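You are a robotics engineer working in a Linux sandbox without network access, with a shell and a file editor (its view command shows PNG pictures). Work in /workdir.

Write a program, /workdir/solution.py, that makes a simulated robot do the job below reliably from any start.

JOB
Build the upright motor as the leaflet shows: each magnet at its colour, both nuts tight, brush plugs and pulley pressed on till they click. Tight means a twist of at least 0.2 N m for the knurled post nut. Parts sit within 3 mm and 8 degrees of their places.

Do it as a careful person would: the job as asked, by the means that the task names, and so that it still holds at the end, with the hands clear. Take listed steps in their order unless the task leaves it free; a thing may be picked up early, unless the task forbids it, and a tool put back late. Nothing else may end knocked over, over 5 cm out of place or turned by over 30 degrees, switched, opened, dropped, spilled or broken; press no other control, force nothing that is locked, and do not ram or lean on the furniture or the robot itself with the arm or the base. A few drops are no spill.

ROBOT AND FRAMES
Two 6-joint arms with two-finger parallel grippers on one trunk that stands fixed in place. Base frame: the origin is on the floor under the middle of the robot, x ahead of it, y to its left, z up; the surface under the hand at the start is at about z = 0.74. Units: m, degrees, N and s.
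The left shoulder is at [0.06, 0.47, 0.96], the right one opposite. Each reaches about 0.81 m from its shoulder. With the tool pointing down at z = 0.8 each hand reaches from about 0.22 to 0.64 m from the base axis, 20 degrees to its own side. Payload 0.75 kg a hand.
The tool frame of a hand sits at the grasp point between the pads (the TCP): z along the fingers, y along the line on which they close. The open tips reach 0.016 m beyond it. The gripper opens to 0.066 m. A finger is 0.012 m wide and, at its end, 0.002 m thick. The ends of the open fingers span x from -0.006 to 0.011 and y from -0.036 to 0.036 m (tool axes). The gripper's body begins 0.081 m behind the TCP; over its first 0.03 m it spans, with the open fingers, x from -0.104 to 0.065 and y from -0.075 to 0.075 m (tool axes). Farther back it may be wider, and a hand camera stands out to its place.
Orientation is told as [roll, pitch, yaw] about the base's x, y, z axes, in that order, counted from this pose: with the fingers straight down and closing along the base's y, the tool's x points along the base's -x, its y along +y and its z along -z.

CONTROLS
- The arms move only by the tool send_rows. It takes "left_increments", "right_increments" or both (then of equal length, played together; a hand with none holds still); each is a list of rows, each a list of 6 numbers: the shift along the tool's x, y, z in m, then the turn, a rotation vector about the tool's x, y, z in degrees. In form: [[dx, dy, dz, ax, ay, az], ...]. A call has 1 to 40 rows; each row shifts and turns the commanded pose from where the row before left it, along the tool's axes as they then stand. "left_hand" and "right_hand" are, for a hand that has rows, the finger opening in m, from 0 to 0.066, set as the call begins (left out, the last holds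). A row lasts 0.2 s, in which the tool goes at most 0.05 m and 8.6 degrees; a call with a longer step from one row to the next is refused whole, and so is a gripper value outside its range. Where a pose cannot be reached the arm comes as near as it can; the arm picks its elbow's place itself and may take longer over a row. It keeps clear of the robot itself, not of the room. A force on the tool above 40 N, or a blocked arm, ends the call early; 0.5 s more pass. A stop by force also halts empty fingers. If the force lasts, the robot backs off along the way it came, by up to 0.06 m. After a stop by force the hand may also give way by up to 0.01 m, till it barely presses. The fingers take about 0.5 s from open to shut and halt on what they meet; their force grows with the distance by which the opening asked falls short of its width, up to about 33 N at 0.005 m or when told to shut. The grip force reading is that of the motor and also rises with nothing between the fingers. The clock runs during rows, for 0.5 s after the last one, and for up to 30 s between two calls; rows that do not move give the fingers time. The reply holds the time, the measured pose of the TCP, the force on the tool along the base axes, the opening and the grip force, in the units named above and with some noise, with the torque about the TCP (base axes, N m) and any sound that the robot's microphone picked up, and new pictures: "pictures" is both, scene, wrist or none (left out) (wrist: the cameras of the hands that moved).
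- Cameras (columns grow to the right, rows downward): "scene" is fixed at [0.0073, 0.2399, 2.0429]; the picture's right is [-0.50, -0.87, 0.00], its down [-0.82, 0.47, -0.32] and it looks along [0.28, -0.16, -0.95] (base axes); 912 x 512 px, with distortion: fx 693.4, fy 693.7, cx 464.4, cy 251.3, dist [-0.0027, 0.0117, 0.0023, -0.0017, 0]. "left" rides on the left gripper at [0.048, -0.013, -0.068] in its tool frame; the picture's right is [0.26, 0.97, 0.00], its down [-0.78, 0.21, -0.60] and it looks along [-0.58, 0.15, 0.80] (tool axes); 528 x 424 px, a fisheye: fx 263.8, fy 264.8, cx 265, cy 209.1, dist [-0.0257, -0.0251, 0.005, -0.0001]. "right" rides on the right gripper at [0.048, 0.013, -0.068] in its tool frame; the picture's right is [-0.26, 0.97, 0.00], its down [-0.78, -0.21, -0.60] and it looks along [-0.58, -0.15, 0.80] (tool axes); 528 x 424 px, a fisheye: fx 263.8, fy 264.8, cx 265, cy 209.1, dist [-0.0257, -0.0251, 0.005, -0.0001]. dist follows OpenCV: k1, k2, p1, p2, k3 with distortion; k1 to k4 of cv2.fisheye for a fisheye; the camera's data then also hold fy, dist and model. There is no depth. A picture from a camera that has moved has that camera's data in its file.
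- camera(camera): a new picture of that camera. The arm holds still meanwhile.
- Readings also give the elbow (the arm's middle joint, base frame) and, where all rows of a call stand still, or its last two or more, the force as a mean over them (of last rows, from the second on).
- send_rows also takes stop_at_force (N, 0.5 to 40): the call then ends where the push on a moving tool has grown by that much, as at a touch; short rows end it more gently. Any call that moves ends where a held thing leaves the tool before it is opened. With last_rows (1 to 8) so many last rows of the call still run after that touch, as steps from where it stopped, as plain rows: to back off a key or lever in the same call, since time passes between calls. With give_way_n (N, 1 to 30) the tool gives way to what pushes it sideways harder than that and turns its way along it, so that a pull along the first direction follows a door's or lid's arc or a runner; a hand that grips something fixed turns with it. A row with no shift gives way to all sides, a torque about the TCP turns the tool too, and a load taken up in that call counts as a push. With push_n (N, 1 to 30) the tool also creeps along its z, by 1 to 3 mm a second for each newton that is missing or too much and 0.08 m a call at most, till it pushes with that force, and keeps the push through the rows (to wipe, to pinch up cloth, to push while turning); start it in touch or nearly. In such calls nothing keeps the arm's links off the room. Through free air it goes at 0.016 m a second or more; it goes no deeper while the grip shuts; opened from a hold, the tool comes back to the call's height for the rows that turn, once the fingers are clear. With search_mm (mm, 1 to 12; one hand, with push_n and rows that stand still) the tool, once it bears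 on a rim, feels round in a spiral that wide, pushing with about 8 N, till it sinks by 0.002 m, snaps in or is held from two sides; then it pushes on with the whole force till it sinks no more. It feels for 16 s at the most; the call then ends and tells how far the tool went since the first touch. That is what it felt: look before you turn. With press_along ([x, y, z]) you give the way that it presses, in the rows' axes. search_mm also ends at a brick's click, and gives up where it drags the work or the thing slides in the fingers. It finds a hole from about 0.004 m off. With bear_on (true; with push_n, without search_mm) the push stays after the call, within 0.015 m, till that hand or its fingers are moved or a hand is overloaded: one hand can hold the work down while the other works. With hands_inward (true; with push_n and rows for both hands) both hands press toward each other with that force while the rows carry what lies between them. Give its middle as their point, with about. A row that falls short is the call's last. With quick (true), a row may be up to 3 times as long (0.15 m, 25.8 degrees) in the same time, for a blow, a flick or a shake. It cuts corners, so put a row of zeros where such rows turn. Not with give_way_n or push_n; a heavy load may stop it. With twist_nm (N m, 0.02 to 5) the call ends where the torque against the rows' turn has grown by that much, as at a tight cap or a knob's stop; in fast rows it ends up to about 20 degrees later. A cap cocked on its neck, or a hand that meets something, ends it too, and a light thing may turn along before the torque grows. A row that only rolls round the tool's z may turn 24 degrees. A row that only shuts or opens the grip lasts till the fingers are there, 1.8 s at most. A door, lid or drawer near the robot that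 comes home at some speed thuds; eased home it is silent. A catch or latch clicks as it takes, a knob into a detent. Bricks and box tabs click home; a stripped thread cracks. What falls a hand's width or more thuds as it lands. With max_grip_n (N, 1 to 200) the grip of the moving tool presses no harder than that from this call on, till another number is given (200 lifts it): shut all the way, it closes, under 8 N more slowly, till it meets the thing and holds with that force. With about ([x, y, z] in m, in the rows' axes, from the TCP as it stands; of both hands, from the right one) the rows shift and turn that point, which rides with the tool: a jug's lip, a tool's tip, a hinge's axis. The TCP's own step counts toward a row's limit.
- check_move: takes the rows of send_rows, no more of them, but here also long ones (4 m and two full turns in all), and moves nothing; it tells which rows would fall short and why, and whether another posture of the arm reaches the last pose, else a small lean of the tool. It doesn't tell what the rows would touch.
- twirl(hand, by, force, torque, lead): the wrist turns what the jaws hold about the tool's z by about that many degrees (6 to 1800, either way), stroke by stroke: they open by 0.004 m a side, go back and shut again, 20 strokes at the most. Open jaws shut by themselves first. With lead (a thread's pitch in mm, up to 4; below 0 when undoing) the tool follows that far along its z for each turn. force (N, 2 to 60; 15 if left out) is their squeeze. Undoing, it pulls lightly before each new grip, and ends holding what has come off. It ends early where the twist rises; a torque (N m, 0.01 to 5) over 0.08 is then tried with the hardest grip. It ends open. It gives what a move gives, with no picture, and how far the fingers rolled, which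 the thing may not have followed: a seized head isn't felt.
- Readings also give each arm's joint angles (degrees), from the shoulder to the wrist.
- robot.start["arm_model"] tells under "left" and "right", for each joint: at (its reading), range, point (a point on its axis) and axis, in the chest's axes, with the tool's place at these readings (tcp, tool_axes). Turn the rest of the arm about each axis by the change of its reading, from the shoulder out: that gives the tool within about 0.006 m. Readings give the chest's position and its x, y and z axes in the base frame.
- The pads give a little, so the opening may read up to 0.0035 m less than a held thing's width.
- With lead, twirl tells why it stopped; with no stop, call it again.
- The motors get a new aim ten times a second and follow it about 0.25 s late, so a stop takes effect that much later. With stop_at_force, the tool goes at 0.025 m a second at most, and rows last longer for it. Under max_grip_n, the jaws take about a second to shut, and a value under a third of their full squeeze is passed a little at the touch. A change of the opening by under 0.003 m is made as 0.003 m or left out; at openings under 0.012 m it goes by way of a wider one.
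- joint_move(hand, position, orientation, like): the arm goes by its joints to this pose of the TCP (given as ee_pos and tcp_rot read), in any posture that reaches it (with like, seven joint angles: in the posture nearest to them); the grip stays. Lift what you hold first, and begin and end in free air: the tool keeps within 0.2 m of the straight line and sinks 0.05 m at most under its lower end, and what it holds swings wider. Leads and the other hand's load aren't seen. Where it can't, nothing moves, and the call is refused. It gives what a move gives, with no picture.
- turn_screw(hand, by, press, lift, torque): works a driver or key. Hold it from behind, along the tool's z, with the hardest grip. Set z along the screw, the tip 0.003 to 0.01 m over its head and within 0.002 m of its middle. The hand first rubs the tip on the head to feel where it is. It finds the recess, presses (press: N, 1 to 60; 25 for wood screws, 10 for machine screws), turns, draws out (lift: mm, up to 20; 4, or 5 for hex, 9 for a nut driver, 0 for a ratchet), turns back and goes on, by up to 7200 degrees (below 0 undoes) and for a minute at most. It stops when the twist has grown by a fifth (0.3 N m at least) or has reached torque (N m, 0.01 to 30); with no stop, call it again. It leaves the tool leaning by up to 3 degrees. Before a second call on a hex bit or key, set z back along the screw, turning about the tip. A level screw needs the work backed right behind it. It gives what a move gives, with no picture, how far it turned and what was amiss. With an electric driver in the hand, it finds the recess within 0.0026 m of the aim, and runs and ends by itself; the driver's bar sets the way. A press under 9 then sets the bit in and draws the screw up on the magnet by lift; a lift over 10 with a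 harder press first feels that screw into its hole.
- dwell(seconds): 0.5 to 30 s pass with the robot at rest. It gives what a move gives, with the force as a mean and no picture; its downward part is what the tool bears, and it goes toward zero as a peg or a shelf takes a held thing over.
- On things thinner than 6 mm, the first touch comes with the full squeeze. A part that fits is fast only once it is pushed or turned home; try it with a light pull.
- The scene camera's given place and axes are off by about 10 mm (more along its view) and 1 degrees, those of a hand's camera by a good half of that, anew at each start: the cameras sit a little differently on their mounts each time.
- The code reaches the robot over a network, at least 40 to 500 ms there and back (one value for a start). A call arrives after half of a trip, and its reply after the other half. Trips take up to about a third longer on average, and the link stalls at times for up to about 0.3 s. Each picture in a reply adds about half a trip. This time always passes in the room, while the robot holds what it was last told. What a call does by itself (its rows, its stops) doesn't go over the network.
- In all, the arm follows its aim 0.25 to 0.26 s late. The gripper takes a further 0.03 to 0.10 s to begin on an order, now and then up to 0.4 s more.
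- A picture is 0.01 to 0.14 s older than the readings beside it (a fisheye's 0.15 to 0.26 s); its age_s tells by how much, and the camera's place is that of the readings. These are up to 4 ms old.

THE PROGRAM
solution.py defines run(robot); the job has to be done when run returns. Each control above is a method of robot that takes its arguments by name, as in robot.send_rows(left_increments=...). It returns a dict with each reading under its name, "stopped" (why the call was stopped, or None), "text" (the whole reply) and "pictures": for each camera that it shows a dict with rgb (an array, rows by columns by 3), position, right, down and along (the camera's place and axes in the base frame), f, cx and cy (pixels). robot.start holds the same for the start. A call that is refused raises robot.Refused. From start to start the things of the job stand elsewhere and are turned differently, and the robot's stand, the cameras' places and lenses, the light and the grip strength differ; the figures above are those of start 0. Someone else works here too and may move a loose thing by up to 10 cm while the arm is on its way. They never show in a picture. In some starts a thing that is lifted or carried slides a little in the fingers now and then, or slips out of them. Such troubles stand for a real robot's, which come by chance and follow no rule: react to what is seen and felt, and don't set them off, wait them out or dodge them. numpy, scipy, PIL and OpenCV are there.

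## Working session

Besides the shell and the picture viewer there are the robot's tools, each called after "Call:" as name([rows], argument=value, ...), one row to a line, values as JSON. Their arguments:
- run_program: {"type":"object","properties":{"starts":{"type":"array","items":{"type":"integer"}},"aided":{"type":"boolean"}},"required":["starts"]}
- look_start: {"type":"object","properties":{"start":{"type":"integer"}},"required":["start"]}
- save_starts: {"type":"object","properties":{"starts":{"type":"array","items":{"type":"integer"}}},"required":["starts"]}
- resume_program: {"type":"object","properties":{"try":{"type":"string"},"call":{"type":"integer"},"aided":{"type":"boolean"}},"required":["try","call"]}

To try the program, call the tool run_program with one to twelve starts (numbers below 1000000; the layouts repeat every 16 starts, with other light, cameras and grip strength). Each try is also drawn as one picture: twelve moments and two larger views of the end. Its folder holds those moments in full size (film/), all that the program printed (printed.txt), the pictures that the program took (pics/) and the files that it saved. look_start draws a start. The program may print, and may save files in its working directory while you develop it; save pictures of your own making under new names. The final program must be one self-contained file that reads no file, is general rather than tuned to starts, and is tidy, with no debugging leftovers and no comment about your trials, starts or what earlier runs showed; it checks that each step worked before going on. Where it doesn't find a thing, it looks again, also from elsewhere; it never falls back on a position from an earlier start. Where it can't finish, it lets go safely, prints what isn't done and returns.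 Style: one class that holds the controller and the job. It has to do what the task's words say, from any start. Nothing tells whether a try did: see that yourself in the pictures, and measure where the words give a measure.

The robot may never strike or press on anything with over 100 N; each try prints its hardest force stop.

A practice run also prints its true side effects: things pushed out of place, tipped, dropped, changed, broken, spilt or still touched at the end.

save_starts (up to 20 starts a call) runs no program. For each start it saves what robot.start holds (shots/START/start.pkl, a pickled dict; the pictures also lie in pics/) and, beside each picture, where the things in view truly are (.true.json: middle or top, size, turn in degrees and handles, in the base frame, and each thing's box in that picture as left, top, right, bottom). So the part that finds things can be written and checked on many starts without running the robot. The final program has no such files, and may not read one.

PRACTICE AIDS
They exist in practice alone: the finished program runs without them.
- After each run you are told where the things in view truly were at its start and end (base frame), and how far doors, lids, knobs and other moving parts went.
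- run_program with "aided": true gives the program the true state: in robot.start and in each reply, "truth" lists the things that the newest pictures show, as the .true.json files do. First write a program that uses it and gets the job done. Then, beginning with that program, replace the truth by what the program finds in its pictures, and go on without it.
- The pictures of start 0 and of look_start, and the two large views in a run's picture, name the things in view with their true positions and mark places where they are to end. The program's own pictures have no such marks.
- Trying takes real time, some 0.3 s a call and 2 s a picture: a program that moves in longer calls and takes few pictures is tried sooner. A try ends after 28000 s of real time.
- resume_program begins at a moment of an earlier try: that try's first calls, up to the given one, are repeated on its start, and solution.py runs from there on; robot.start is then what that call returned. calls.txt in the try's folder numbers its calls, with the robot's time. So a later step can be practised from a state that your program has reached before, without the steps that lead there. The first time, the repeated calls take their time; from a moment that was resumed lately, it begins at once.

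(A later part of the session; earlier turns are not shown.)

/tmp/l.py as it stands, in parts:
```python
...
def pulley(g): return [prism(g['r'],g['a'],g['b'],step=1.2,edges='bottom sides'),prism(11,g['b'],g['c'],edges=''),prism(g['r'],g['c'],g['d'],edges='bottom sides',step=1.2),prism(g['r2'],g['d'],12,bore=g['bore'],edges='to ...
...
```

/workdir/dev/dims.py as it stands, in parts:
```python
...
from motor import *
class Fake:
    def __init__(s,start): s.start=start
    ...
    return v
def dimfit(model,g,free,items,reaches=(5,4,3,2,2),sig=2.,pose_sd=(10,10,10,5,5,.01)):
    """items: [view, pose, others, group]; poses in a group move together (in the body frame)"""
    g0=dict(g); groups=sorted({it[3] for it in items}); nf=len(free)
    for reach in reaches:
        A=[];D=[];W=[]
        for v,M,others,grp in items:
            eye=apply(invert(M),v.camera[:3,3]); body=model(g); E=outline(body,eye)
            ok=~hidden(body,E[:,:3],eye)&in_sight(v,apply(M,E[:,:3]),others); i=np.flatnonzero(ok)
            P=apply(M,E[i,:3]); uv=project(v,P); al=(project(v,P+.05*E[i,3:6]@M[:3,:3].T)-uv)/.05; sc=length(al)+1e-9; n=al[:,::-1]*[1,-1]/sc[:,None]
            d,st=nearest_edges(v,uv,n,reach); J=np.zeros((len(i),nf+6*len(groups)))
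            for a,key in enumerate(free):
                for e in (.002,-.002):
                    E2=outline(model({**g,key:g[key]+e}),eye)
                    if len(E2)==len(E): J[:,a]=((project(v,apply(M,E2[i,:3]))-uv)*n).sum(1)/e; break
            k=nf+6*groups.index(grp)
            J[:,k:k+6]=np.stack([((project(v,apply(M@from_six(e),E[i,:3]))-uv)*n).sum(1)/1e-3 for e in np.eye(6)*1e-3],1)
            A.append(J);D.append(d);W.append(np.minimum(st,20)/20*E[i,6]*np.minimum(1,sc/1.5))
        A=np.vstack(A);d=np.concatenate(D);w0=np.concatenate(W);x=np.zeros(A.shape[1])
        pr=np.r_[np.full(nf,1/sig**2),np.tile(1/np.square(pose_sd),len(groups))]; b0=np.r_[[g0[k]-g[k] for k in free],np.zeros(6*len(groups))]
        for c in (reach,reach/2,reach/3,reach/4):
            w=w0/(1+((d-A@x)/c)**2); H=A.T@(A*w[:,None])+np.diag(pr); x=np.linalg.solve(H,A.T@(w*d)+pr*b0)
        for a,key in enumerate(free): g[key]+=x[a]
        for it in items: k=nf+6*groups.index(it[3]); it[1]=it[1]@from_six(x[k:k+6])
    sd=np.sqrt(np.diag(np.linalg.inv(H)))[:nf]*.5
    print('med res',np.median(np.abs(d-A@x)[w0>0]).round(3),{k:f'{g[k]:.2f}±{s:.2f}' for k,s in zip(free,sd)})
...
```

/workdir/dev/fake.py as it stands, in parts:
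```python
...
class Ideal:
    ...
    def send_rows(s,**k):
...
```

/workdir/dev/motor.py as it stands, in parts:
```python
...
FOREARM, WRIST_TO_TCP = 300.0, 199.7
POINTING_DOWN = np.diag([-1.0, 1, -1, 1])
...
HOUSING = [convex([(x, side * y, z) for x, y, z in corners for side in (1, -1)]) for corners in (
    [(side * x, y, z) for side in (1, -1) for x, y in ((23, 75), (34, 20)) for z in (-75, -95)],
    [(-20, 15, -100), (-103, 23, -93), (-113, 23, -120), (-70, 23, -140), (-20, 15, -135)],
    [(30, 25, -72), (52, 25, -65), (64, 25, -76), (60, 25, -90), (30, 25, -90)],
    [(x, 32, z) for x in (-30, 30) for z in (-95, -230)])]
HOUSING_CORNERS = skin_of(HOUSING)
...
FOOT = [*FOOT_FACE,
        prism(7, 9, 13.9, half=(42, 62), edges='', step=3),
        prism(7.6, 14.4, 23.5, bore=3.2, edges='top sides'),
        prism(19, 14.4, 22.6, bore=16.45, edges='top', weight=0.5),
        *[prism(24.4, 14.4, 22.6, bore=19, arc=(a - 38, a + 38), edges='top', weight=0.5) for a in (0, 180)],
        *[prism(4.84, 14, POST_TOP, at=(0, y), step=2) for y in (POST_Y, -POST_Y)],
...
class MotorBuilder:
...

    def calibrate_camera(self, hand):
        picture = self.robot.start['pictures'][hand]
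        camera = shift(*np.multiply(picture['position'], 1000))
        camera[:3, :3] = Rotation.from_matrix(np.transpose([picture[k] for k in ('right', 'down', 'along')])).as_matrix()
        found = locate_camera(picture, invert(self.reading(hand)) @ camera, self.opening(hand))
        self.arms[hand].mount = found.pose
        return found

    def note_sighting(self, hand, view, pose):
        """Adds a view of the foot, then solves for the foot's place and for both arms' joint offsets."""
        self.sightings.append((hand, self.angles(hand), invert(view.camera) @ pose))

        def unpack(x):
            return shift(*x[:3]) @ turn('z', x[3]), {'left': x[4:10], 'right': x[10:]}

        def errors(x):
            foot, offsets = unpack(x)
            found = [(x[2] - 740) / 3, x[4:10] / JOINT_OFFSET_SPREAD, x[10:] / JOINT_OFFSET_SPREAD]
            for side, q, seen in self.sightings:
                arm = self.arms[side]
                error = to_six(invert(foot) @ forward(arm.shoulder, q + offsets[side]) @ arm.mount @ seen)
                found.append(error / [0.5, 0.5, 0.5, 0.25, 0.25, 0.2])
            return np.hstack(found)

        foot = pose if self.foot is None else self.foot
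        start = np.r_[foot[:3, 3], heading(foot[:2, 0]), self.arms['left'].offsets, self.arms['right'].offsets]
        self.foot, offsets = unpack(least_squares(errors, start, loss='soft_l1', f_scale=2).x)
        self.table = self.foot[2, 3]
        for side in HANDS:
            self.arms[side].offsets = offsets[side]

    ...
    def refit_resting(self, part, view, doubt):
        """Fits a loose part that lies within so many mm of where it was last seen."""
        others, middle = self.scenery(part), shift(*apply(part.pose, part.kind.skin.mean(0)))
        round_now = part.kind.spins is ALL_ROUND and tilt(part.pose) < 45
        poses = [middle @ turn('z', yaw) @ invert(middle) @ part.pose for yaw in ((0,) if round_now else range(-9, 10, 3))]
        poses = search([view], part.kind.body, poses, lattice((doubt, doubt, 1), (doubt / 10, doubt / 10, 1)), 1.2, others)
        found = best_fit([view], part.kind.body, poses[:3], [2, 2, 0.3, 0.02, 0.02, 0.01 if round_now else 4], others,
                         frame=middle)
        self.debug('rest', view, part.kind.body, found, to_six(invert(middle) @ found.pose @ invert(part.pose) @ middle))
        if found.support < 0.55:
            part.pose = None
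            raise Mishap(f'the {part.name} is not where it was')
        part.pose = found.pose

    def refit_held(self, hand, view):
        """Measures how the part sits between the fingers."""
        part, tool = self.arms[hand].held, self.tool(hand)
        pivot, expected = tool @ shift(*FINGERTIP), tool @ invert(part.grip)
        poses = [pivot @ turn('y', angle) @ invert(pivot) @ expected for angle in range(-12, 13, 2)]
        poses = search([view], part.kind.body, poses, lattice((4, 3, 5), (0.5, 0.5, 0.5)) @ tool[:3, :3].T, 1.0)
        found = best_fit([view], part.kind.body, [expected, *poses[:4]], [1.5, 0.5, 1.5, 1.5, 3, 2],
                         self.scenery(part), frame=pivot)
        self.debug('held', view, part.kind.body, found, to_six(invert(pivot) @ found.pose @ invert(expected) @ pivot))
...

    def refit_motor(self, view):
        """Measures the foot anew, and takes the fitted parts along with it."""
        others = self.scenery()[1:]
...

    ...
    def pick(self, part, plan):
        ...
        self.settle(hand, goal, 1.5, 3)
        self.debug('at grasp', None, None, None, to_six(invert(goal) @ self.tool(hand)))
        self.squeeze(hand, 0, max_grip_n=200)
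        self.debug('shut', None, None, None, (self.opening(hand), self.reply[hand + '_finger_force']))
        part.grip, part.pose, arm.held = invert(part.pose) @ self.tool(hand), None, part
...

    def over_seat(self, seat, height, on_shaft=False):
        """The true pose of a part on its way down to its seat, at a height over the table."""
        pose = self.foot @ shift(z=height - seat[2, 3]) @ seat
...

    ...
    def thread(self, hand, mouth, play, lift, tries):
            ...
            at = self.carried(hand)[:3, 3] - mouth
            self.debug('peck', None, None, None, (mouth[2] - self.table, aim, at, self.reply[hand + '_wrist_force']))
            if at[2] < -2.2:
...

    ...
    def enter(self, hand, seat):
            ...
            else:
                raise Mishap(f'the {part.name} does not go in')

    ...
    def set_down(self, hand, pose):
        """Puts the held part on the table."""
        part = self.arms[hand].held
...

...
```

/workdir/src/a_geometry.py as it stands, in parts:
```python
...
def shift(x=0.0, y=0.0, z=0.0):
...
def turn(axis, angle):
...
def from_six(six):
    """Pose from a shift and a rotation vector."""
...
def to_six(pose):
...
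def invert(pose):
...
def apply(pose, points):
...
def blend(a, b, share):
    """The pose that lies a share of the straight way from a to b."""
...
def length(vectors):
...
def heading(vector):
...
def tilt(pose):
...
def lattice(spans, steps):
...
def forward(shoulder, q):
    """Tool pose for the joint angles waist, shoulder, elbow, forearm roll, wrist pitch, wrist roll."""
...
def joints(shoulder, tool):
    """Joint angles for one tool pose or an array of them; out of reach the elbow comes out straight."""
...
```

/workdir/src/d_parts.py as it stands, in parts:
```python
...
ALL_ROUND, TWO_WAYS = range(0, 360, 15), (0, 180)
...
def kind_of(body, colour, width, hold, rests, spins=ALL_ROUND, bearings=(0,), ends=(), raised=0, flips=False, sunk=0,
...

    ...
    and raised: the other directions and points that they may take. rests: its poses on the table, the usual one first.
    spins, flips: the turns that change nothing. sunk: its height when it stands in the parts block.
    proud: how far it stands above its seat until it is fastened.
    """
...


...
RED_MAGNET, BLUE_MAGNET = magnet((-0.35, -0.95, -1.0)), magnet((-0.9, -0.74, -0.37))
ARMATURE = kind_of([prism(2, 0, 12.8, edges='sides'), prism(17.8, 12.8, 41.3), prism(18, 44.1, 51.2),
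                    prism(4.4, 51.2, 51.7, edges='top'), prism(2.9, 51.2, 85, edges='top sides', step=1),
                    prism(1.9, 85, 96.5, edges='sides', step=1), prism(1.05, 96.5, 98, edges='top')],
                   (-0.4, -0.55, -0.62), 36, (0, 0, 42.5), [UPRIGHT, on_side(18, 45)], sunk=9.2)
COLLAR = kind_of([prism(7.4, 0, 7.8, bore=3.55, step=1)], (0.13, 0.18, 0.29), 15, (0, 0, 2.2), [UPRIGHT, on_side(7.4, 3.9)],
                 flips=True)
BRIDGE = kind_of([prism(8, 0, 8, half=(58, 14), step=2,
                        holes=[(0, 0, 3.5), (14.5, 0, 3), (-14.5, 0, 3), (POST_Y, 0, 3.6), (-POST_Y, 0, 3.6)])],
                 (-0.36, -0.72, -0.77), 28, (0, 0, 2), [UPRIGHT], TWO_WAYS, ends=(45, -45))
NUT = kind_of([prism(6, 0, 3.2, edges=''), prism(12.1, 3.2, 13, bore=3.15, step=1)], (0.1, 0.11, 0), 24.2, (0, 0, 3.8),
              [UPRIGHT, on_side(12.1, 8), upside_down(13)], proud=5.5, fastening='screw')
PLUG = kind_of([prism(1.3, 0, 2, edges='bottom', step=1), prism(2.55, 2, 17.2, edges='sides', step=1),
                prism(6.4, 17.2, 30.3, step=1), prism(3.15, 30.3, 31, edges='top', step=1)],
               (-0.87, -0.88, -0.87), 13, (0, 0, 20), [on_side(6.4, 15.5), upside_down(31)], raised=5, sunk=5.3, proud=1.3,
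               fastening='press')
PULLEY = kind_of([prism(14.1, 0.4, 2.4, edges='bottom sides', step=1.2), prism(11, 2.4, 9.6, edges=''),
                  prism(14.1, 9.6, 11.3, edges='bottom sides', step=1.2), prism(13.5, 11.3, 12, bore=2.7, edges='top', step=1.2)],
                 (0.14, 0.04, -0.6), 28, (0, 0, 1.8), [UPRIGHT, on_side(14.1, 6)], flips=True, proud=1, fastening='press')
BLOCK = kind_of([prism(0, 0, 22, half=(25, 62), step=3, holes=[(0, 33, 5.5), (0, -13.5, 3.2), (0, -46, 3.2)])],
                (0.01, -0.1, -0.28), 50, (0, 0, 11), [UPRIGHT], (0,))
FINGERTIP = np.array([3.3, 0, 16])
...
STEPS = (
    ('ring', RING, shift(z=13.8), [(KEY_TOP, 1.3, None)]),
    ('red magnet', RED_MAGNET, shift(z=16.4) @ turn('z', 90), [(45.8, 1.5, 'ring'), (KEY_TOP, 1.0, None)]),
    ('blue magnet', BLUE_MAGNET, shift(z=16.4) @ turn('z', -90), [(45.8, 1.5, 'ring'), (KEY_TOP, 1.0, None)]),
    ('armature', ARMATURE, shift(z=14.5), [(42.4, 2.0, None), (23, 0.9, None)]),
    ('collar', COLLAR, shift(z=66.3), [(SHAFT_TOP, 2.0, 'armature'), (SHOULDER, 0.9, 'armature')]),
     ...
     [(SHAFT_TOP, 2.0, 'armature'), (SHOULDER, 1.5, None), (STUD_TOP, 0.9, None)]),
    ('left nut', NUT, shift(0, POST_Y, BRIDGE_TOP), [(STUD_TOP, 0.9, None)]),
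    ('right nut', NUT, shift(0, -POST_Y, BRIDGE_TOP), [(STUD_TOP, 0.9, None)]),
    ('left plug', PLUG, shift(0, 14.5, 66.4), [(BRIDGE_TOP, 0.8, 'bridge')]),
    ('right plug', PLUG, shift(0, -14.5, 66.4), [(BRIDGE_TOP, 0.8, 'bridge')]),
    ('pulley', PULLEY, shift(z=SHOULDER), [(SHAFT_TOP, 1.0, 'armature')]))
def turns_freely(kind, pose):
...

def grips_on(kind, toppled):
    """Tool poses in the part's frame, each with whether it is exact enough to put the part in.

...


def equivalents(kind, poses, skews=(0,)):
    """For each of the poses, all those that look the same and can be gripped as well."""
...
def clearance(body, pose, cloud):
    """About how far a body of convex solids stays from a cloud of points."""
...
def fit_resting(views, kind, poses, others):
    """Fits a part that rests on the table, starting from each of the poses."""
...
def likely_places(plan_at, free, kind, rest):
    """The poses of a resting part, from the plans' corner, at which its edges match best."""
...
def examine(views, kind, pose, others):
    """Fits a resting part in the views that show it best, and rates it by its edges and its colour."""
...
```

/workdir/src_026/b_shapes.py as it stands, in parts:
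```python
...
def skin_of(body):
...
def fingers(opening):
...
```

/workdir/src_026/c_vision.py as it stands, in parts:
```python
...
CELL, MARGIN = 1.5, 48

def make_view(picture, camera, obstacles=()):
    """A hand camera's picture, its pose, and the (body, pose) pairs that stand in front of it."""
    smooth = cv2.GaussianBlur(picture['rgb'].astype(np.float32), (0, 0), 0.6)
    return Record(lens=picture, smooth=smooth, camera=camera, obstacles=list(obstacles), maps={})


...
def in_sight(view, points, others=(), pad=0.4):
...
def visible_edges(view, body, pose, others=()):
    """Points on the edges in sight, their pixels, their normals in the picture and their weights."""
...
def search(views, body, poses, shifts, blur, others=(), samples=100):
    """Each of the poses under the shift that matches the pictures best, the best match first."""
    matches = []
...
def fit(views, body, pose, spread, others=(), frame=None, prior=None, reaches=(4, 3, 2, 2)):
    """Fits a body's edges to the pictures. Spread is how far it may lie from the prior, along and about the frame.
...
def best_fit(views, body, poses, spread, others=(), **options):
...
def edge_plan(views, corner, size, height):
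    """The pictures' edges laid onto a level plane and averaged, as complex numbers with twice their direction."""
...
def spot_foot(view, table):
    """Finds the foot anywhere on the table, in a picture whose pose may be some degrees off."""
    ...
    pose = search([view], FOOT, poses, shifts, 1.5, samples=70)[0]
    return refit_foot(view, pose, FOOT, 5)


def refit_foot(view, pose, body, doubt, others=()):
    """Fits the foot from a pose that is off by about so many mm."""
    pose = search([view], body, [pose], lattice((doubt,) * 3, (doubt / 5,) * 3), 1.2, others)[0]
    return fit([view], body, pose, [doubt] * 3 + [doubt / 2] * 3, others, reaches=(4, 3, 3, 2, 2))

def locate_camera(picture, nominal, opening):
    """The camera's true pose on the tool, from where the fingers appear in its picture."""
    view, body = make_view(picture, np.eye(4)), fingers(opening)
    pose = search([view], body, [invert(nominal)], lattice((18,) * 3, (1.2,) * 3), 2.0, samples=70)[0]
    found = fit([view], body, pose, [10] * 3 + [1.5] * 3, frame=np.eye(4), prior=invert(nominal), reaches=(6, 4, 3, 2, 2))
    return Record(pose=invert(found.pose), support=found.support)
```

```bash
cd /workdir; sed -i 's/15, (0, 0, 2.2), \[UPRIGHT/15, (0, 0, 1.7), [UPRIGHT/; s/28, (0, 0, 2), \[UPRIGHT\]/28, (0, 0, 1.7), [UPRIGHT]/; s/28, (0, 0, 1.8), \[UPRIGHT/28, (0, 0, 1.7), [UPRIGHT/' src/d_parts.py
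cat > src/e_control.py <<'E'
# ------------------------------------------------------------------ the controller and the job

HANDS = {'left': 1, 'right': -1}
WIDE_OPEN = 66.0
DECK_FRONT, DECK_TOP = 173.0, 866.0
JOINT_OFFSET_SPREAD = np.array([2.0, 1, 1, 3, 2, 3])
JOINT_STIFFNESS = np.array([43, 265, 227, 78, 37, 10.4])  # N m a radian
JOINT_READINESS = np.array([0.12, 0.08, 1, 1, 1, 1])  # waist and shoulder hardly follow small steps
SET_DOWN_COST = 5.0
NUT_OPENING, TIGHT = 36.0, 0.3


def cheapest_chain(start, table, seat):
    """Stances (station, carry, place) from the start to the seat, with up to two stops on the table between."""
    relay = table.costs.min(2)
    remaining, onward = [seat.costs.min((1, 2))], []
    for _ in range(2):
        onward.append(relay + remaining[-1][:, None])
        remaining.append((relay + onward[-1].min(0)).min(1) + SET_DOWN_COST)
    totals = start.costs.min((1, 2)) + np.array(remaining)
    if totals.min() == np.inf:
        return None
    stops, carry = np.unravel_index(totals.argmin(), totals.shape)
    chain = [(start, carry, 0)]
    for costs in onward[:stops][::-1]:
        place = (relay[carry] + costs.min(0)).argmin()
        chain += [(table, carry, place), (table, costs[:, place].argmin(), place)]
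        carry = chain[-1][1]
    return chain + [(seat, carry, 0)]


class MotorBuilder:
    """Drives both arms and puts the motor together. A step that goes wrong raises a RuntimeError."""

    def __init__(self, robot):
        self.robot, self.reply = robot, robot.start
        self.table, self.foot, self.area = 740.0, None, None
        self.oriented, self.surveys, self.sightings = False, 0, []
        self.clicked = False
        self.parts = {name: Record(name=name, kind=kind, seat=seat, mouths=mouths, pose=None, last_seen=None, fitted=False)
                      for name, kind, seat, mouths in (*STEPS, ('parts block', BLOCK, None, None))}
        self.arms = {}
        chest = shift(*np.multiply(robot.start['chest position'], 1000))
        for hand in HANDS:
            shoulder = apply(chest, np.multiply(robot.start['arm_model'][hand]['point'][1], 1000))
            self.arms[hand] = Record(shoulder=shoulder, offsets=np.zeros(6), command=self.reading(hand),
                                     mount=self.camera_mount(hand), held=None, parked=False)

    # ---------------------------------------------------------- readings

    def reading(self, hand):
        pose = shift(*np.multiply(self.reply[hand + '_ee_pos'], 1000))
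        pose[:3, :3] = Rotation.from_euler('xyz', self.reply[hand + '_tcp_rot'], degrees=True).as_matrix()
        return pose @ POINTING_DOWN

    def angles(self, hand):
        """The joint angles as the motors read them."""
        return joints(self.arms[hand].shoulder, self.reading(hand))

    def aims(self, hand):
        """The joint angles as they are commanded."""
        return joints(self.arms[hand].shoulder, self.arms[hand].command)

    def tool(self, hand):
        """Where the tool truly is."""
        arm = self.arms[hand]
        return forward(arm.shoulder, self.angles(hand) + arm.offsets)

    def carried(self, hand):
        """The true pose of what the hand holds."""
        return self.tool(hand) @ invert(self.arms[hand].held.grip)

    def opening(self, hand):
        return 1000 * self.reply[hand + '_gripper_width']

    def camera_mount(self, hand):
        """The camera's true pose on the tool."""
        picture = self.reply['pictures'][hand]
        camera = shift(*np.multiply(picture['position'], 1000))
        camera[:3, :3] = Rotation.from_matrix(np.transpose([picture[k] for k in ('right', 'down', 'along')])).as_matrix()
        return locate_camera(picture, invert(self.reading(hand)) @ camera, self.opening(hand))

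    def look(self, hand):
        self.send(hand, [], pictures='wrist')
        view = make_view(self.reply['pictures'][hand])
        view.hand, view.angles, view.jaws = hand, self.angles(hand), fingers(self.opening(hand))
        return self.situate(view)

    def situate(self, view):
        """Sets where a picture was taken from, by what is now known of the arm."""
        arm = self.arms[view.hand]
        tool = forward(arm.shoulder, view.angles + arm.offsets)
        view.camera, view.obstacles = tool @ arm.mount, [(view.jaws, tool)]
        return view

    # ---------------------------------------------------------- motion

    def play(self, hand, rows, end, opening=None, **options):
        """Plays rows that lead the command to the pose end. Tells why the robot stopped them, if it did."""
        arm = self.arms[hand]
        options[hand + '_increments'] = (np.array(rows, float) / [1000, 1000, 1000, 1, 1, 1]).tolist()
        if opening is not None:
            options[hand + '_hand'] = float(np.clip(opening, 0, WIDE_OPEN)) / 1000
        try:
            self.reply = self.robot.send_rows(**options)
        except self.robot.Refused as refusal:
            raise RuntimeError(f'a move was refused: {refusal}') from refusal
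        stopped = self.reply['stopped']
        arm.command, arm.parked = self.reading(hand) if stopped else end, False
        self.clicked |= any(sound in str(self.reply.get('heard')) for sound in ('snap', 'click'))
        self.debug('stopped', None, None, None, stopped) if stopped else None
        self.debug('heard', None, None, None, self.reply['heard']) if self.reply.get('heard') else None
        self.debug('reach', None, None, None, [l for l in self.reply['text'].split('\n') if 'reach' in l]) if 'out of reach' in self.reply['text'] else None
        if arm.held and self.opening(hand) < arm.held.kind.width - 5:
            part, arm.held = arm.held, None
            self.lose(part, self.tool(hand), 'is not between the fingers any more')
        return stopped

    def send(self, hand, path, rest=1, may_stop=False, **options):
        """Plays a path of joint angles, given as the motors are to read them. Tells whether it ran to its end."""
        arm = self.arms[hand]
        waypoints, commands = [arm.command, *(forward(arm.shoulder, q) for q in path)], []
        for a, b in zip(waypoints, waypoints[1:]):
            step = to_six(invert(a) @ b)
            count = int(max(length(step[:3]) / 45, length(step[3:]) / 8)) + 1
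            commands += [blend(a, b, (i + 1) / count) for i in range(count)]
        commands += waypoints[-1:] * rest
        for first in range(0, len(commands), 40):
            rows, reached = [], arm.command
            for command in commands[first:first + 40]:
                step = to_six(invert(reached) @ command)
                rows.append(np.r_[step[:3].round(1), step[3:].round(2)])  # as the robot rounds them
                reached = reached @ from_six(rows[-1])
            stopped = self.play(hand, rows, reached, **options)
            if stopped and not may_stop:
                raise RuntimeError(f'the {hand} arm was {stopped}')
            if stopped:
                return False
        return True

    def roll(self, hand, angle, step, wait=0, **options):
        """Turns the wrist alone, after waiting some rows for the fingers. Tells why it was stopped, if it was."""
        q, count = self.aims(hand), int(abs(angle) / step) + 1
        each = round(angle / count, 2)
        stopped = self.play(hand, [[0] * 6] * wait + [[0, 0, 0, 0, 0, each]] * count,
                            self.arms[hand].command @ turn('z', each * count), **options)
        if stopped:
            self.send(hand, [np.r_[q[:5], self.angles(hand)[5]]], rest=0, may_stop=True)
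        return stopped

    def squeeze(self, hand, opening, **options):
        self.send(hand, [], rest=4, opening=opening, **options)

    def reachable(self, hand, tool, reach=590):
        """The pose, drawn toward the shoulder as far as is needed to reach it."""
        wrist = apply(tool, [0, 0, -WRIST_TO_TCP]) - self.arms[hand].shoulder
        spare = min(np.sqrt(reach ** 2 - wrist[2] ** 2) / length(wrist[:2]) - 1, 0)
        return shift(*(spare * wrist[:2])) @ tool

    def aloft(self, hand, tool):
        """The pose, raised until the hand and what it holds pass over everything on the table."""
        points = skin_of(fingers(WIDE_OPEN) + HOUSING)
        held = self.arms[hand].held
        if held:
            points = np.vstack([points, apply(invert(held.grip), held.kind.skin)])
        return self.reachable(hand, shift(z=max(self.table + 132 - apply(tool, points)[:, 2].min(), 0)) @ tool)

    def travel(self, hand, goal, opening=None, rest=1):
        """Goes up, across and down to a true pose. The fingers take a new opening only when they are up."""
        arm = self.arms[hand]

        def upright_way(tool):
            heights = np.arange(0, self.aloft(hand, tool)[2, 3] - tool[2, 3], 14)
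            return [joints(arm.shoulder, self.reachable(hand, shift(z=z) @ tool, 594)) - arm.offsets for z in heights]

        start = self.tool(hand)
        ends = [joints(arm.shoulder, self.aloft(hand, tool)) for tool in (start, goal)]
        count = int(np.abs(ends[1] - ends[0]) @ [1 / 3, 1 / 5, 1 / 5, 1 / 9, 1 / 9, 1 / 9]) + 2
        across = [joints(arm.shoulder, self.aloft(hand, forward(arm.shoulder, q))) - arm.offsets
                  for q in np.linspace(*ends, count)]
        up = upright_way(start)[1:] + across[:1]
        if opening is not None and len(up) > 1:
            self.send(hand, up, rest=0)
            up = []
        self.send(hand, up + across + upright_way(goal)[::-1], rest=rest, opening=opening)

    def park(self, hand):
        side = HANDS[hand]
        if not self.arms[hand].parked:
            self.travel(hand, shift(300, side * 420, self.table + 260) @ turn('z', -side * 12) @ POINTING_DOWN, rest=0)
            self.arms[hand].parked = True

    def make_way_for(self, hand):
        for other in HANDS:
            if other != hand:
                self.park(other)

    def nearer_hand(self, pose):
        return min(HANDS, key=lambda hand: length(pose[:2, 3] - self.arms[hand].shoulder[:2]))

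    def look_at(self, hand, place, distance, bearing=0, slant=25, roll=0):
        """Takes a picture from the shoulder's side that has a place on the table in its clear part."""
        arm, target = self.arms[hand], np.array([max(place[0], 240), place[1], self.table])
        facing = turn('z', heading(target - arm.shoulder) + HANDS[hand] * bearing)
        for lean in range(slant - 20, 50, 3):
            tool = facing @ turn('y', -lean) @ turn('z', roll) @ POINTING_DOWN
            sight = apply(tool @ turn('y', -20), [0, 0, distance])
            tool[:3, 3] = target - sight - apply(tool, arm.mount[:3, 3])
            tool[:3, 3] += sight / sight[2] * max(self.table + 155 - tool[2, 3], 0)
            if length(apply(tool, [0, 0, -WRIST_TO_TCP]) - arm.shoulder) < 575:
                break
        self.make_way_for(hand)
        self.travel(hand, tool, WIDE_OPEN)
        return self.look(hand)

    # ---------------------------------------------------------- fine motion

    def glide(self, hand, goal, pace=8.0, **options):
        """Moves straight to a true pose, taking the joints' present lag along."""
        shoulder, start = self.arms[hand].shoulder, self.tool(hand)
        lag = self.aims(hand) - joints(shoulder, start)
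        way = to_six(invert(start) @ goal)
        count = int(max(length(way[:3]) / pace, length(way[3:]) / 5)) + 1
        shares = np.linspace(0, 1, count + 1)[1:]
        self.send(hand, [joints(shoulder, blend(start, goal, share)) + lag for share in shares], **options)

    def lift(self, hand, height):
        self.glide(hand, self.reachable(hand, shift(z=height) @ self.tool(hand), 596), pace=5)

    def settle(self, hand, goal, tolerance=1.2, tries=5, point=FINGERTIP):
        """Corrects the arm in free air until a point on the tool is where it lies in a true pose."""
        arm = self.arms[hand]
        for _ in range(tries):
            off = to_six(invert(goal @ shift(*point)) @ self.tool(hand) @ shift(*point))
            if length(off[:3]) < tolerance and length(off[3:5]) < 1 and abs(off[5]) < tolerance / 2:
                return
            if length(off[:3]) < 4 and length(off[3:5]) < 1:
                self.bounce(hand, self.steer(hand, self.aims(hand), point, -0.7 * goal[:3, :3] @ off[:3], -0.7 * off[5]))
            else:
                self.bounce(hand, self.aims(hand) + 0.8 * (joints(arm.shoulder, goal) - arm.offsets - self.angles(hand)))
        self.debug('unsettled', None, None, None, to_six(invert(goal @ shift(*point)) @ self.tool(hand) @ shift(*point)))

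    def steer(self, hand, q, point, way, spin=0.0):
        """Joint angles that move a point on the tool a short way and spin the tool, by the joints that follow best."""
        shoulder = self.arms[hand].shoulder
        at = forward(shoulder, q) @ shift(*point)
        rates = np.transpose([to_six(invert(at) @ forward(shoulder, q + 0.01 * unit) @ shift(*point)) for unit in np.eye(6)])
        wanted = np.r_[way @ at[:3, :3] * 4 / max(length(way), 4), spin]
        return q + JOINT_READINESS * np.linalg.lstsq(100 * rates[[0, 1, 2, 5]] * JOINT_READINESS, wanted, rcond=None)[0]

    def bounce(self, hand, q, height=22.0):
        """Comes down onto the joint angles from above, which takes up the play and repeats better than a small step."""
        shoulder = self.arms[hand].shoulder
        up = joints(shoulder, self.reachable(hand, shift(z=height) @ forward(shoulder, q), 600)) - q
        self.send(hand, [q + share * up for share in (1, 1, 1, 0.7, 0.45, 0.3, 0.15, 0)], give_way_n=30)

    def loaded(self, hand, q, point, force):
        """Joint aims that make the arm, stopped at the angles q, press down with a force at a point on the tool."""
        shoulder = self.arms[hand].shoulder
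        levers = [apply(forward(shoulder, q + 0.01 * unit) - forward(shoulder, q), point)[2] for unit in np.eye(6)]
        return q - np.degrees(force * np.array(levers) / np.radians(10) / JOINT_STIFFNESS)

    # ---------------------------------------------------------- planning

    def strain(self, hand, tools):
        """How awkward tool poses are for an arm; infinite where it cannot work."""
        shoulder = self.arms[hand].shoulder
        q, reach = joints(shoulder, tools), length(tools[..., :3, 3] - WRIST_TO_TCP * tools[..., :3, 2] - shoulder)
        cost = ((np.maximum(reach - 550, 0) / 25) ** 2 + (np.maximum(40 - q[..., 4], 0) / 15) ** 2
                + (q[..., 3] / 100) ** 2 + (q[..., 5] / 130) ** 2 + 7.5 * (1 + tools[..., 2, 2]) + 30 * tools[..., 2, 1] ** 2)
        lowest = (tools[..., 2, :3] @ HOUSING_CORNERS.T).min(-1) + tools[..., 2, 3]
        works = ((reach < 592) & (reach > 250) & (q[..., 4] > 18) & (q[..., 4] < 118) & (np.abs(q[..., 3]) < 130)
                 & (np.abs(q[..., 5]) < 165) & (lowest > self.table + 10))
        return np.where(works, cost, np.inf)

    def scenery(self, without=None):
        """The bodies that stand on the table, with their poses."""
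        return [(FOOT, self.foot)] + [(part.kind.body, part.pose) for part in self.parts.values()
                                      if part is not without and part.pose is not None]

    def cloud(self, without):
        return np.vstack([apply(pose, skin_of(body)) for body, pose in self.scenery(without)])

    def crowding(self, hand, tool, opening, cloud):
        """The cost of having the hand so near to the robot's own body and to other things."""
        arm, jaws = self.arms[hand], fingers(opening)
        points = apply(forward(arm.shoulder, joints(arm.shoulder, tool) - arm.offsets), skin_of(jaws + HOUSING))
        if ((points[:, 0] < DECK_FRONT) & (points[:, 2] < DECK_TOP)).any():
            return np.inf
        room = min(clearance(jaws, tool, cloud), clearance(HOUSING, tool, cloud) - 4)
        return np.inf if room < 1.2 else (max(7 - room, 0) / 2.5) ** 2

    def free_opening(self, hand, tool, part):
        """How wide the fingers can open round a part without coming near anything else."""
        cloud = self.cloud(part)
        openings = [min(part.kind.width + spare, WIDE_OPEN) for spare in (26, 20, 15, 11, 8, 5)]
        return min(openings, key=lambda opening: min(self.crowding(hand, tool, opening, cloud), 20 + opening)
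                   - opening * (0.125 - abs(tool[2, 1])))

    def free_places(self, part, rest):
        """The part's poses in this rest on bare table, within the area that the parts came from."""
        radius = length(apply(rest, part.kind.skin)[:, :2]).max()
        spots = self.foot[:2, 3] + lattice((300, 300), (30, 30))
        spots = spots[self.area.find_simplex(spots) >= 0]
        spots = spots[KDTree(self.cloud(part)[:, :2]).query(spots)[0] > radius + 25]
        yaws = (0,) if turns_freely(part.kind, rest) else range(0, 360, 20)
        return [shift(*spot, self.table) @ turn('z', yaw) @ rest for spot in spots for yaw in yaws]

    def route(self, part, rest):
        """The next carry of a part: to its seat, or to a place on the table, in this rest, from which it gets there.

        The chain of stances is chosen by strain; crowding, which takes longer to reckon, is added for those chosen.
        """
        kind, cloud = part.kind, self.cloud(part)
        carries = [(hand, *grip) for hand in HANDS for grip in grips_on(kind, tilt(part.pose) > 45)]

        def station(poses, rise, spare):
            costs = [np.maximum(*(self.strain(hand, shift(z=z) @ poses @ grip) for z in (0, rise))) for hand, grip, _ in carries]
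            return Record(poses=poses, costs=np.array(costs), opening=kind.width + spare, checked=set())

        places = self.free_places(part, rest)
        start = station(equivalents(kind, [part.pose], range(-32, 33, 8)), 40, 8)
        table = station(equivalents(kind, places), 40, 10) if places else start
        seat = station(equivalents(kind, [shift(z=3) @ self.foot @ part.seat]), part.mouths[0][0] - part.seat[2, 3] + 11, 5)
        seat.costs[[not exact for _, _, exact in carries]] = np.inf
        settled = False
        while not settled:
            chain, settled = cheapest_chain(start, table, seat), True
            if not chain:
                return None
            for stop, carry, place in chain:
                stance = carry, place, stop.costs[carry, place].argmin()
                if stance not in stop.checked:
                    hand, grip, _ = carries[carry]
                    stop.costs[stance] += self.crowding(hand, stop.poses[stance[1:]] @ grip, stop.opening, cloud)
                    stop.checked.add(stance)
                    settled = False
        begin, end = (stop.poses[place, stop.costs[carry, place].argmin()] for stop, carry, place in chain[:2])
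        hand, grip, _ = carries[chain[0][1]]
        self.debug('route', None, None, None, (part.name, [(carries[c][0][0], round(float(stop.costs[c, p].min()), 1)) for stop, c, p in chain], tilt(begin @ grip @ POINTING_DOWN), tilt(end @ grip @ POINTING_DOWN)))
        return Record(hand=hand, grip=grip, start=begin, end=end,
                      seat=invert(self.foot) @ shift(z=-3) @ end if chain[1][0] is seat else None)

    def plan_carry(self, part):
        """Plans for a part. Where that cannot be taken, a loose one of the same kind takes its turn."""
        twins = [other for other in self.parts.values()
                 if other.kind is part.kind and other is not part and other.pose is not None and not other.fitted]
        for twin in (part, *twins):
            part.pose, twin.pose = twin.pose, part.pose
            for rest in sorted(part.kind.rests, key=lambda pose: length(pose[2, :3] - part.pose[2, :3])):
                plan = self.route(part, rest)
                if plan:
                    return plan
        raise RuntimeError(f'no arm can take the {part.name} to its place')

    def stance_over(self, part, point, opening):
        """The hand and tool pose that most easily bring the fingertips to a true point on a fitted part."""
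        cloud, best = self.cloud(part), (np.inf, None, None)
        options = [(hand, shift(*point) @ turn('z', bearing) @ turn('y', -lean) @ POINTING_DOWN @ shift(*-FINGERTIP))
                   for hand in HANDS for bearing in range(0, 360, 15) for lean in range(0, 31, 5)]
        for cost, hand, tool in sorted(((self.strain(*option), *option) for option in options), key=lambda row: row[0]):
            if cost < best[0]:
                best = min(best, (cost + self.crowding(hand, tool, opening, cloud), hand, tool), key=lambda row: row[0])
        if best[1] is None:
            raise RuntimeError(f'no arm can reach the {part.name} on the motor')
        return best[1:]

E
cat > src/f_seeing.py <<'E'
    # ---------------------------------------------------------- finding things

    def debug(self, *a): pass

    def note_sighting(self, view, pose):
        """Adds a view of the foot, then solves for the foot's place and for both arms' joint offsets."""
        self.sightings.append((view.hand, view.angles, invert(view.camera) @ pose))

        def unpack(x):
            return shift(*x[:3]) @ turn('z', x[3]), {'left': x[4:10], 'right': x[10:]}

        def errors(x):
            foot, offsets = unpack(x)
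            found = [(x[2] - 740) / 3, x[4:10] / JOINT_OFFSET_SPREAD, x[10:] / JOINT_OFFSET_SPREAD]
            for hand, q, seen in self.sightings:
                arm = self.arms[hand]
                error = to_six(invert(foot) @ forward(arm.shoulder, q + offsets[hand]) @ arm.mount @ seen)
                found.append(error / [0.5, 0.5, 0.5, 0.25, 0.25, 0.2])
            return np.hstack(found)

        start = np.r_[pose[:3, 3], heading(pose[:2, 0]), self.arms['left'].offsets, self.arms['right'].offsets]
        foot, offsets = unpack(least_squares(errors, start, loss='soft_l1', f_scale=2).x)
        self.move_motor(foot)
        self.table = foot[2, 3]
        for hand in HANDS:
            self.arms[hand].offsets = offsets[hand]

    def move_motor(self, foot):
        for part in self.parts.values():
            if part.fitted:
                part.pose = foot @ invert(self.foot) @ part.pose
        self.foot = foot

    def find_foot(self, hand):
        middle = np.array([430, 0]) if self.foot is None else self.foot[:2, 3]
        for offset in ((0, 0), (0, 130), (0, -130), (-100, 0), (100, 0)):
            view = self.look_at(hand, middle + offset, 290)
            found = spot_foot(view, self.table)
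            self.debug('spot', None, FOOT, found, hand)
            if found.support > 0.6 and found.seen > 100:
                self.note_sighting(view, found.pose)
                return view
        raise RuntimeError('the motor foot is nowhere to be seen')

    def survey(self, hand):
        """Pictures of this arm's side of the table. Those that show the foot tell how far the joints lie from their readings."""
        round_foot = [((0, 0), 235, 0, 35, 50), ((0, 0), 235, 0, 35, -50), ((0, 0), 240, -20, 45, 0), ((0, 0), 240, 20, 25, 0)]
        veer = (0, 25, -25)[self.surveys % 3]
        round_table = [((x, HANDS[hand] * y), 250, 0, 17 + x // 20, veer)
                       for x, y in ((140, 60), (-140, 30), (-150, 130), (-140, 230), (0, 230), (140, 220))]
        views = [self.find_foot(hand)]
        for offset, *stance in round_foot + round_table:
            views.append(self.look_at(hand, self.foot[:2, 3] + offset, *stance))
            found = refit_foot(views[-1], self.foot, 8, self.scenery()[1:])
            self.debug('calibrate', None, FOOT, found, to_six(invert(self.foot) @ found.pose))
            if found.support > 0.7 and found.seen > 100:
                self.note_sighting(views[-1], found.pose)
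        if sum(sighting[0] == hand for sighting in self.sightings) < 5:
            raise RuntimeError('the motor foot is not seen in one place from all sides')
        return views

    def get_bearings(self):
        """Calibrates both arms and finds all loose parts."""
        loose = [part for part in self.parts.values() if not part.fitted]
        for part in loose:
            part.pose = part.last_seen = None
        self.oriented, self.sightings = False, []
        views = self.survey('right') + self.survey('left')
        self.spot_parts([self.situate(view) for view in views], loose, self.foot[:2, 3] + [15, 15], (230, 315))
        self.oriented, self.surveys = True, self.surveys + 1
        if self.area is None:
            places = [pose[:2, 3] for _, pose in self.scenery()]
            self.area = Delaunay(np.vstack([places, self.foot[:2, 3] + lattice((100, 150), (100, 150))]))

    def spot_parts(self, views, parts, middle, span):
        """Finds loose parts within a span round a place: the large ones first, and each in its usual rest first."""
        corner, size = middle - span, (2 * np.array(span) / CELL).astype(int)
        plan_at = cache(lambda height: edge_plan(views, corner, size, self.table + height))
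        for usual, part in product((True, False), sorted(parts, key=lambda part: -len(part.kind.skin))):
            kind, others = part.kind, self.scenery()
            rests = kind.rests[:1] + [shift(z=kind.sunk)] * bool(kind.sunk) if usual else kind.rests[1:]
            if part.pose is not None or not rests:
                continue
            free = np.ones(size, np.float32)
            for body, pose in others:
                if body is not BLOCK.body:
                    cells = ((apply(pose, skin_of(body))[:, :2] - corner) / CELL).astype(np.int32)
                    cv2.fillConvexPoly(free, cv2.convexHull(cells[:, ::-1].copy()), 0)
            found = max((examine(views, kind, shift(*corner, self.table) @ pose, others)
                         for rest in rests for pose in likely_places(plan_at, free, kind, rest)), key=lambda rated: rated.merit)
            self.debug('spotted', None, None, found, (part.name, found.merit, apply(invert(self.foot) @ found.pose, kind.middle), tilt(found.pose)))
            if found.merit > 0.48:
                part.pose = found.pose

    def lose(self, part, near, how):
        part.pose, part.last_seen, part.fitted = None, near, False
        raise RuntimeError(f'the {part.name} {how}')

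    def find(self, part):
        """Makes sure that the foot and this part are known, and looks for what has gone astray."""
        for lost in self.parts.values():
            if self.oriented and lost.last_seen is not None:
                hand, near, lost.last_seen = self.nearer_hand(lost.last_seen), lost.last_seen[:2, 3], None
                views = [self.look_at(hand, near + offset, 225, slant=20)
                         for offset in ((50, 60), (50, -60), (-60, -60), (-60, 60))]
                self.spot_parts(views, [lost], near, (150, 150))
        if part.pose is None or not self.oriented:
            self.get_bearings()
        if part.pose is None:
            raise RuntimeError(f'the {part.name} is nowhere to be seen')

    # ---------------------------------------------------------- measuring from near by

    def refit_loose(self, part, view, doubt):
        """Fits a loose part that lies within so many mm of where it was last seen."""
        others, middle = self.scenery(part), shift(*apply(part.pose, part.kind.middle))
        yaws = (0,) if turns_freely(part.kind, part.pose) else range(-9, 10, 3)
        poses = [middle @ turn('z', yaw) @ invert(middle) @ part.pose for yaw in yaws]
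        poses = search([view], part.kind.body, poses, lattice((doubt, doubt, 0), (doubt / 10, doubt / 10, 1)), 1.2, others)
        return fit_resting([view], part.kind, poses[:3], others)

    def confirm(self, part, view, doubt):
        found = self.refit_loose(part, view, doubt)
        self.debug('rest', view, part.kind.body, found, (part.name, to_six(invert(part.pose) @ found.pose)))
        if found.support < 0.55:
            self.lose(part, part.pose, 'is not where it was')
        found.pose[2, 3] = part.pose[2, 3]
        part.pose = found.pose

    def confirm_neighbours(self, part, view):
        """Checks that the loose things in plain sight round a part have not been moved."""
        for other in self.parts.values():
            if other is not part and other.pose is not None and not other.fitted:
                skin = apply(other.pose, other.kind.skin)
                if length(skin.mean(0) - view.camera[:3, 3]) < 260 and in_sight(view, skin, self.scenery(other)).mean() > 0.8:
                    found = self.refit_loose(other, view, 6)
                    self.debug('neighbour', None, None, found, other.name)
                    if found.support < 0.35:
                        self.lose(other, other.pose, 'is not where it was')

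    def refit_held(self, hand, view):
        """Measures how the part sits between the fingers.

        The picture tells little of its distance, so that is kept unless the part has slid up or down.
        """
        arm, tool = self.arms[hand], self.tool(hand)
        part, sight = arm.held, FINGERTIP - arm.mount[:3, 3]
        body, expected, others = part.kind.body, self.carried(hand), self.scenery()
        pivot = tool @ shift(*FINGERTIP) @ turn('y', heading(sight[::-2]))
        poses = [pivot @ turn('y', angle) @ invert(pivot) @ expected for angle in range(-15, 16, 3)]
        poses = search([view], body, poses, lattice((5, 2, 8), (0.5, 0.5, 1)) @ pivot[:3, :3].T, 1.0, others)
        found = best_fit([view], body, [expected, *poses[:4]], [1.5, 0.5, 1.5, 1.5, 3, 2], others, frame=pivot)
        moved, up = (invert(pivot) @ found.pose @ invert(expected) @ pivot)[:3, 3], pivot[2, :3]
        trust = up / np.square([0.4, 2, 1.2])
        slide = trust @ moved / (trust @ up)
        found = fit([view], body, found.pose, [1.5, 0.5, 0.2, 1.5, 3, 2], others, frame=pivot,
                    prior=shift(z=slide if abs(slide) > 2.2 else 0) @ expected)
        self.debug('held', view, body, found, (to_six(invert(pivot) @ found.pose @ invert(expected) @ pivot), 'loose', moved, 'slide', slide))
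        if found.support > 0.5:
            part.grip = invert(found.pose) @ tool
        view.obstacles.append((body, self.carried(hand)))
        return found.support > 0.5

    def refit_motor(self, view):
        """Measures the foot anew, and takes the fitted parts along with it."""
        others = self.scenery()[1:]
        level = shift(*self.foot[:2, 3], self.table) @ turn('z', heading(self.foot[:2, 0]))
        for doubt, yaws in ((4, (0,)), (24, range(-15, 16, 3))):
            shifts = lattice((doubt, doubt, 0), (doubt / 16, doubt / 16, 1))
            pose = search([view], FOOT, [level @ turn('z', yaw) for yaw in yaws], shifts, 1.2, others)[0]
            found = fit([view], FOOT, pose, [2, 2, 0.3, 0.05, 0.05, 1], others)
            self.debug('foot', view if found.support < 0.7 else None, FOOT, found, to_six(invert(self.foot) @ found.pose))
            if found.seen < 50:
                return
            if found.support > 0.6:
                self.move_motor(found.pose)
                return
        if found.support < 0.45 and found.seen > 100:
            self.oriented = False
            raise RuntimeError('the motor foot is not where it was')

    def refit_host(self, part, view):
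        """Measures how a fitted part lies within its play."""
        seat, others = self.foot @ part.seat, self.scenery(part)
        play, lean = (0.2, 3) if part.kind is ARMATURE else (1, 0)
        poses = [seat @ from_six([0, 0, 0, *angles]) for angles in lattice((lean, lean, 0), (1, 1, 1))]
        poses = search([view], part.kind.body, poses, lattice((2 * play, 2 * play, 0), (0.4, 0.4, 1)), 1.0, others)
        spread = [play, play, 0.3, lean + 0.05, lean + 0.05, 1 if part.kind is BRIDGE else 0.01]
        found = best_fit([view], part.kind.body, [part.pose, *poses[:3]], spread, others, prior=seat)
        self.debug('host', view, part.kind.body, found, (part.name, to_six(invert(seat) @ found.pose)))
        if found.support > 0.6 and found.seen > 40:
            part.pose = found.pose

    def gap_under(self, part, view):
        """Measures how far above its seat a part stands in the motor; infinite if it is not seen there."""
        self.refit_motor(view)
        seat, others = self.foot @ part.seat, self.scenery(part)
        poses = [search([view], part.kind.body, [shift(z=z) @ seat], lattice((2, 2, 1), (0.5, 0.5, 1)), 1.0, others)[0]
                 for z in (0, 3, 6, 9)]
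        spread = [0.4, 0.4, 3, 2, 2, 0.01 if part.kind.spins is ALL_ROUND else 4]
        found = best_fit([view], part.kind.body, poses, spread, others, prior=seat)
        self.debug('placed', view, part.kind.body, found, to_six(invert(seat) @ found.pose))
        if found.support < 0.55 or found.seen < 20 or not lines_up(part.kind, seat, found.pose):
            return np.inf
        part.pose = found.pose
        return found.pose[2, 3] - seat[2, 3]

    def check_seated(self, hand, part, proud):
        """Checks from where the hand is, and if need be from elsewhere, that a part is down on its seat."""
        gap = self.gap_under(part, self.look(hand))
        for bearing in (-15, 20):
            if gap > proud + 2.6:
                gap = min(gap, self.gap_under(part, self.look_at(hand, self.foot[:2, 3], 215, bearing, 40)))
        if gap == np.inf:
            self.lose(part, self.foot, 'is not on its seat')
        if gap > proud + 2.6:
            part.fitted = False
            raise RuntimeError(f'the {part.name} stands {gap:.0f} mm above its seat')

E
cat > src/g_handling.py <<'E'
    # ---------------------------------------------------------- taking and putting

    def pick(self, part, plan):
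        hand, arm = plan.hand, self.arms[plan.hand]
        part.pose = plan.start
        rise = apply(part.pose, part.kind.skin)[:, 2].max() - apply(part.pose @ plan.grip, FINGERTIP)[2] + 10
        self.make_way_for(hand)
        self.travel(hand, self.reachable(hand, shift(z=rise + 28) @ part.pose @ plan.grip), WIDE_OPEN)
        view = self.look(hand)
        self.confirm(part, view, 12)
        self.confirm_neighbours(part, view)
        goal = part.pose @ plan.grip
        self.glide(hand, shift(z=rise) @ goal, opening=self.free_opening(hand, goal, part))
        self.settle(hand, shift(z=rise) @ goal, 2.0)
        self.confirm(part, self.look(hand), 4)
        goal = part.pose @ plan.grip
        goal[2, 3] += max(self.table + 0.6 - apply(goal, skin_of(fingers(self.opening(hand))))[:, 2].min(), 0)
        self.glide(hand, goal, pace=4)
        self.settle(hand, goal, 2.0, 2)
        self.debug('at grasp', None, None, None, to_six(invert(goal) @ self.tool(hand)))
        opening = self.opening(hand)
        self.squeeze(hand, 0, max_grip_n=200)
        self.debug('shut', None, None, None, (self.opening(hand), self.reply[hand + '_finger_force']))
        if abs(self.opening(hand) + 1 - part.kind.width) > 4:
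            self.squeeze(hand, opening)
            self.lose(part, part.pose, 'was not gripped well')
        grip = invert(part.pose) @ self.tool(hand)
        part.grip = grip @ shift(y=(invert(grip) @ plan.grip)[1, 3])
        part.home, part.pose, arm.held = part.pose, None, part
        self.lift(hand, 30)
        self.refit_held(hand, self.look(hand))

    def let_go(self, hand, pose):
        arm = self.arms[hand]
        part, arm.held = arm.held, None
        part.pose = pose
        self.squeeze(hand, self.free_opening(hand, self.tool(hand), part))
        self.lift(hand, 36)

    def set_down(self, hand, pose):
        """Puts the held part on the table."""
        part = self.arms[hand].held
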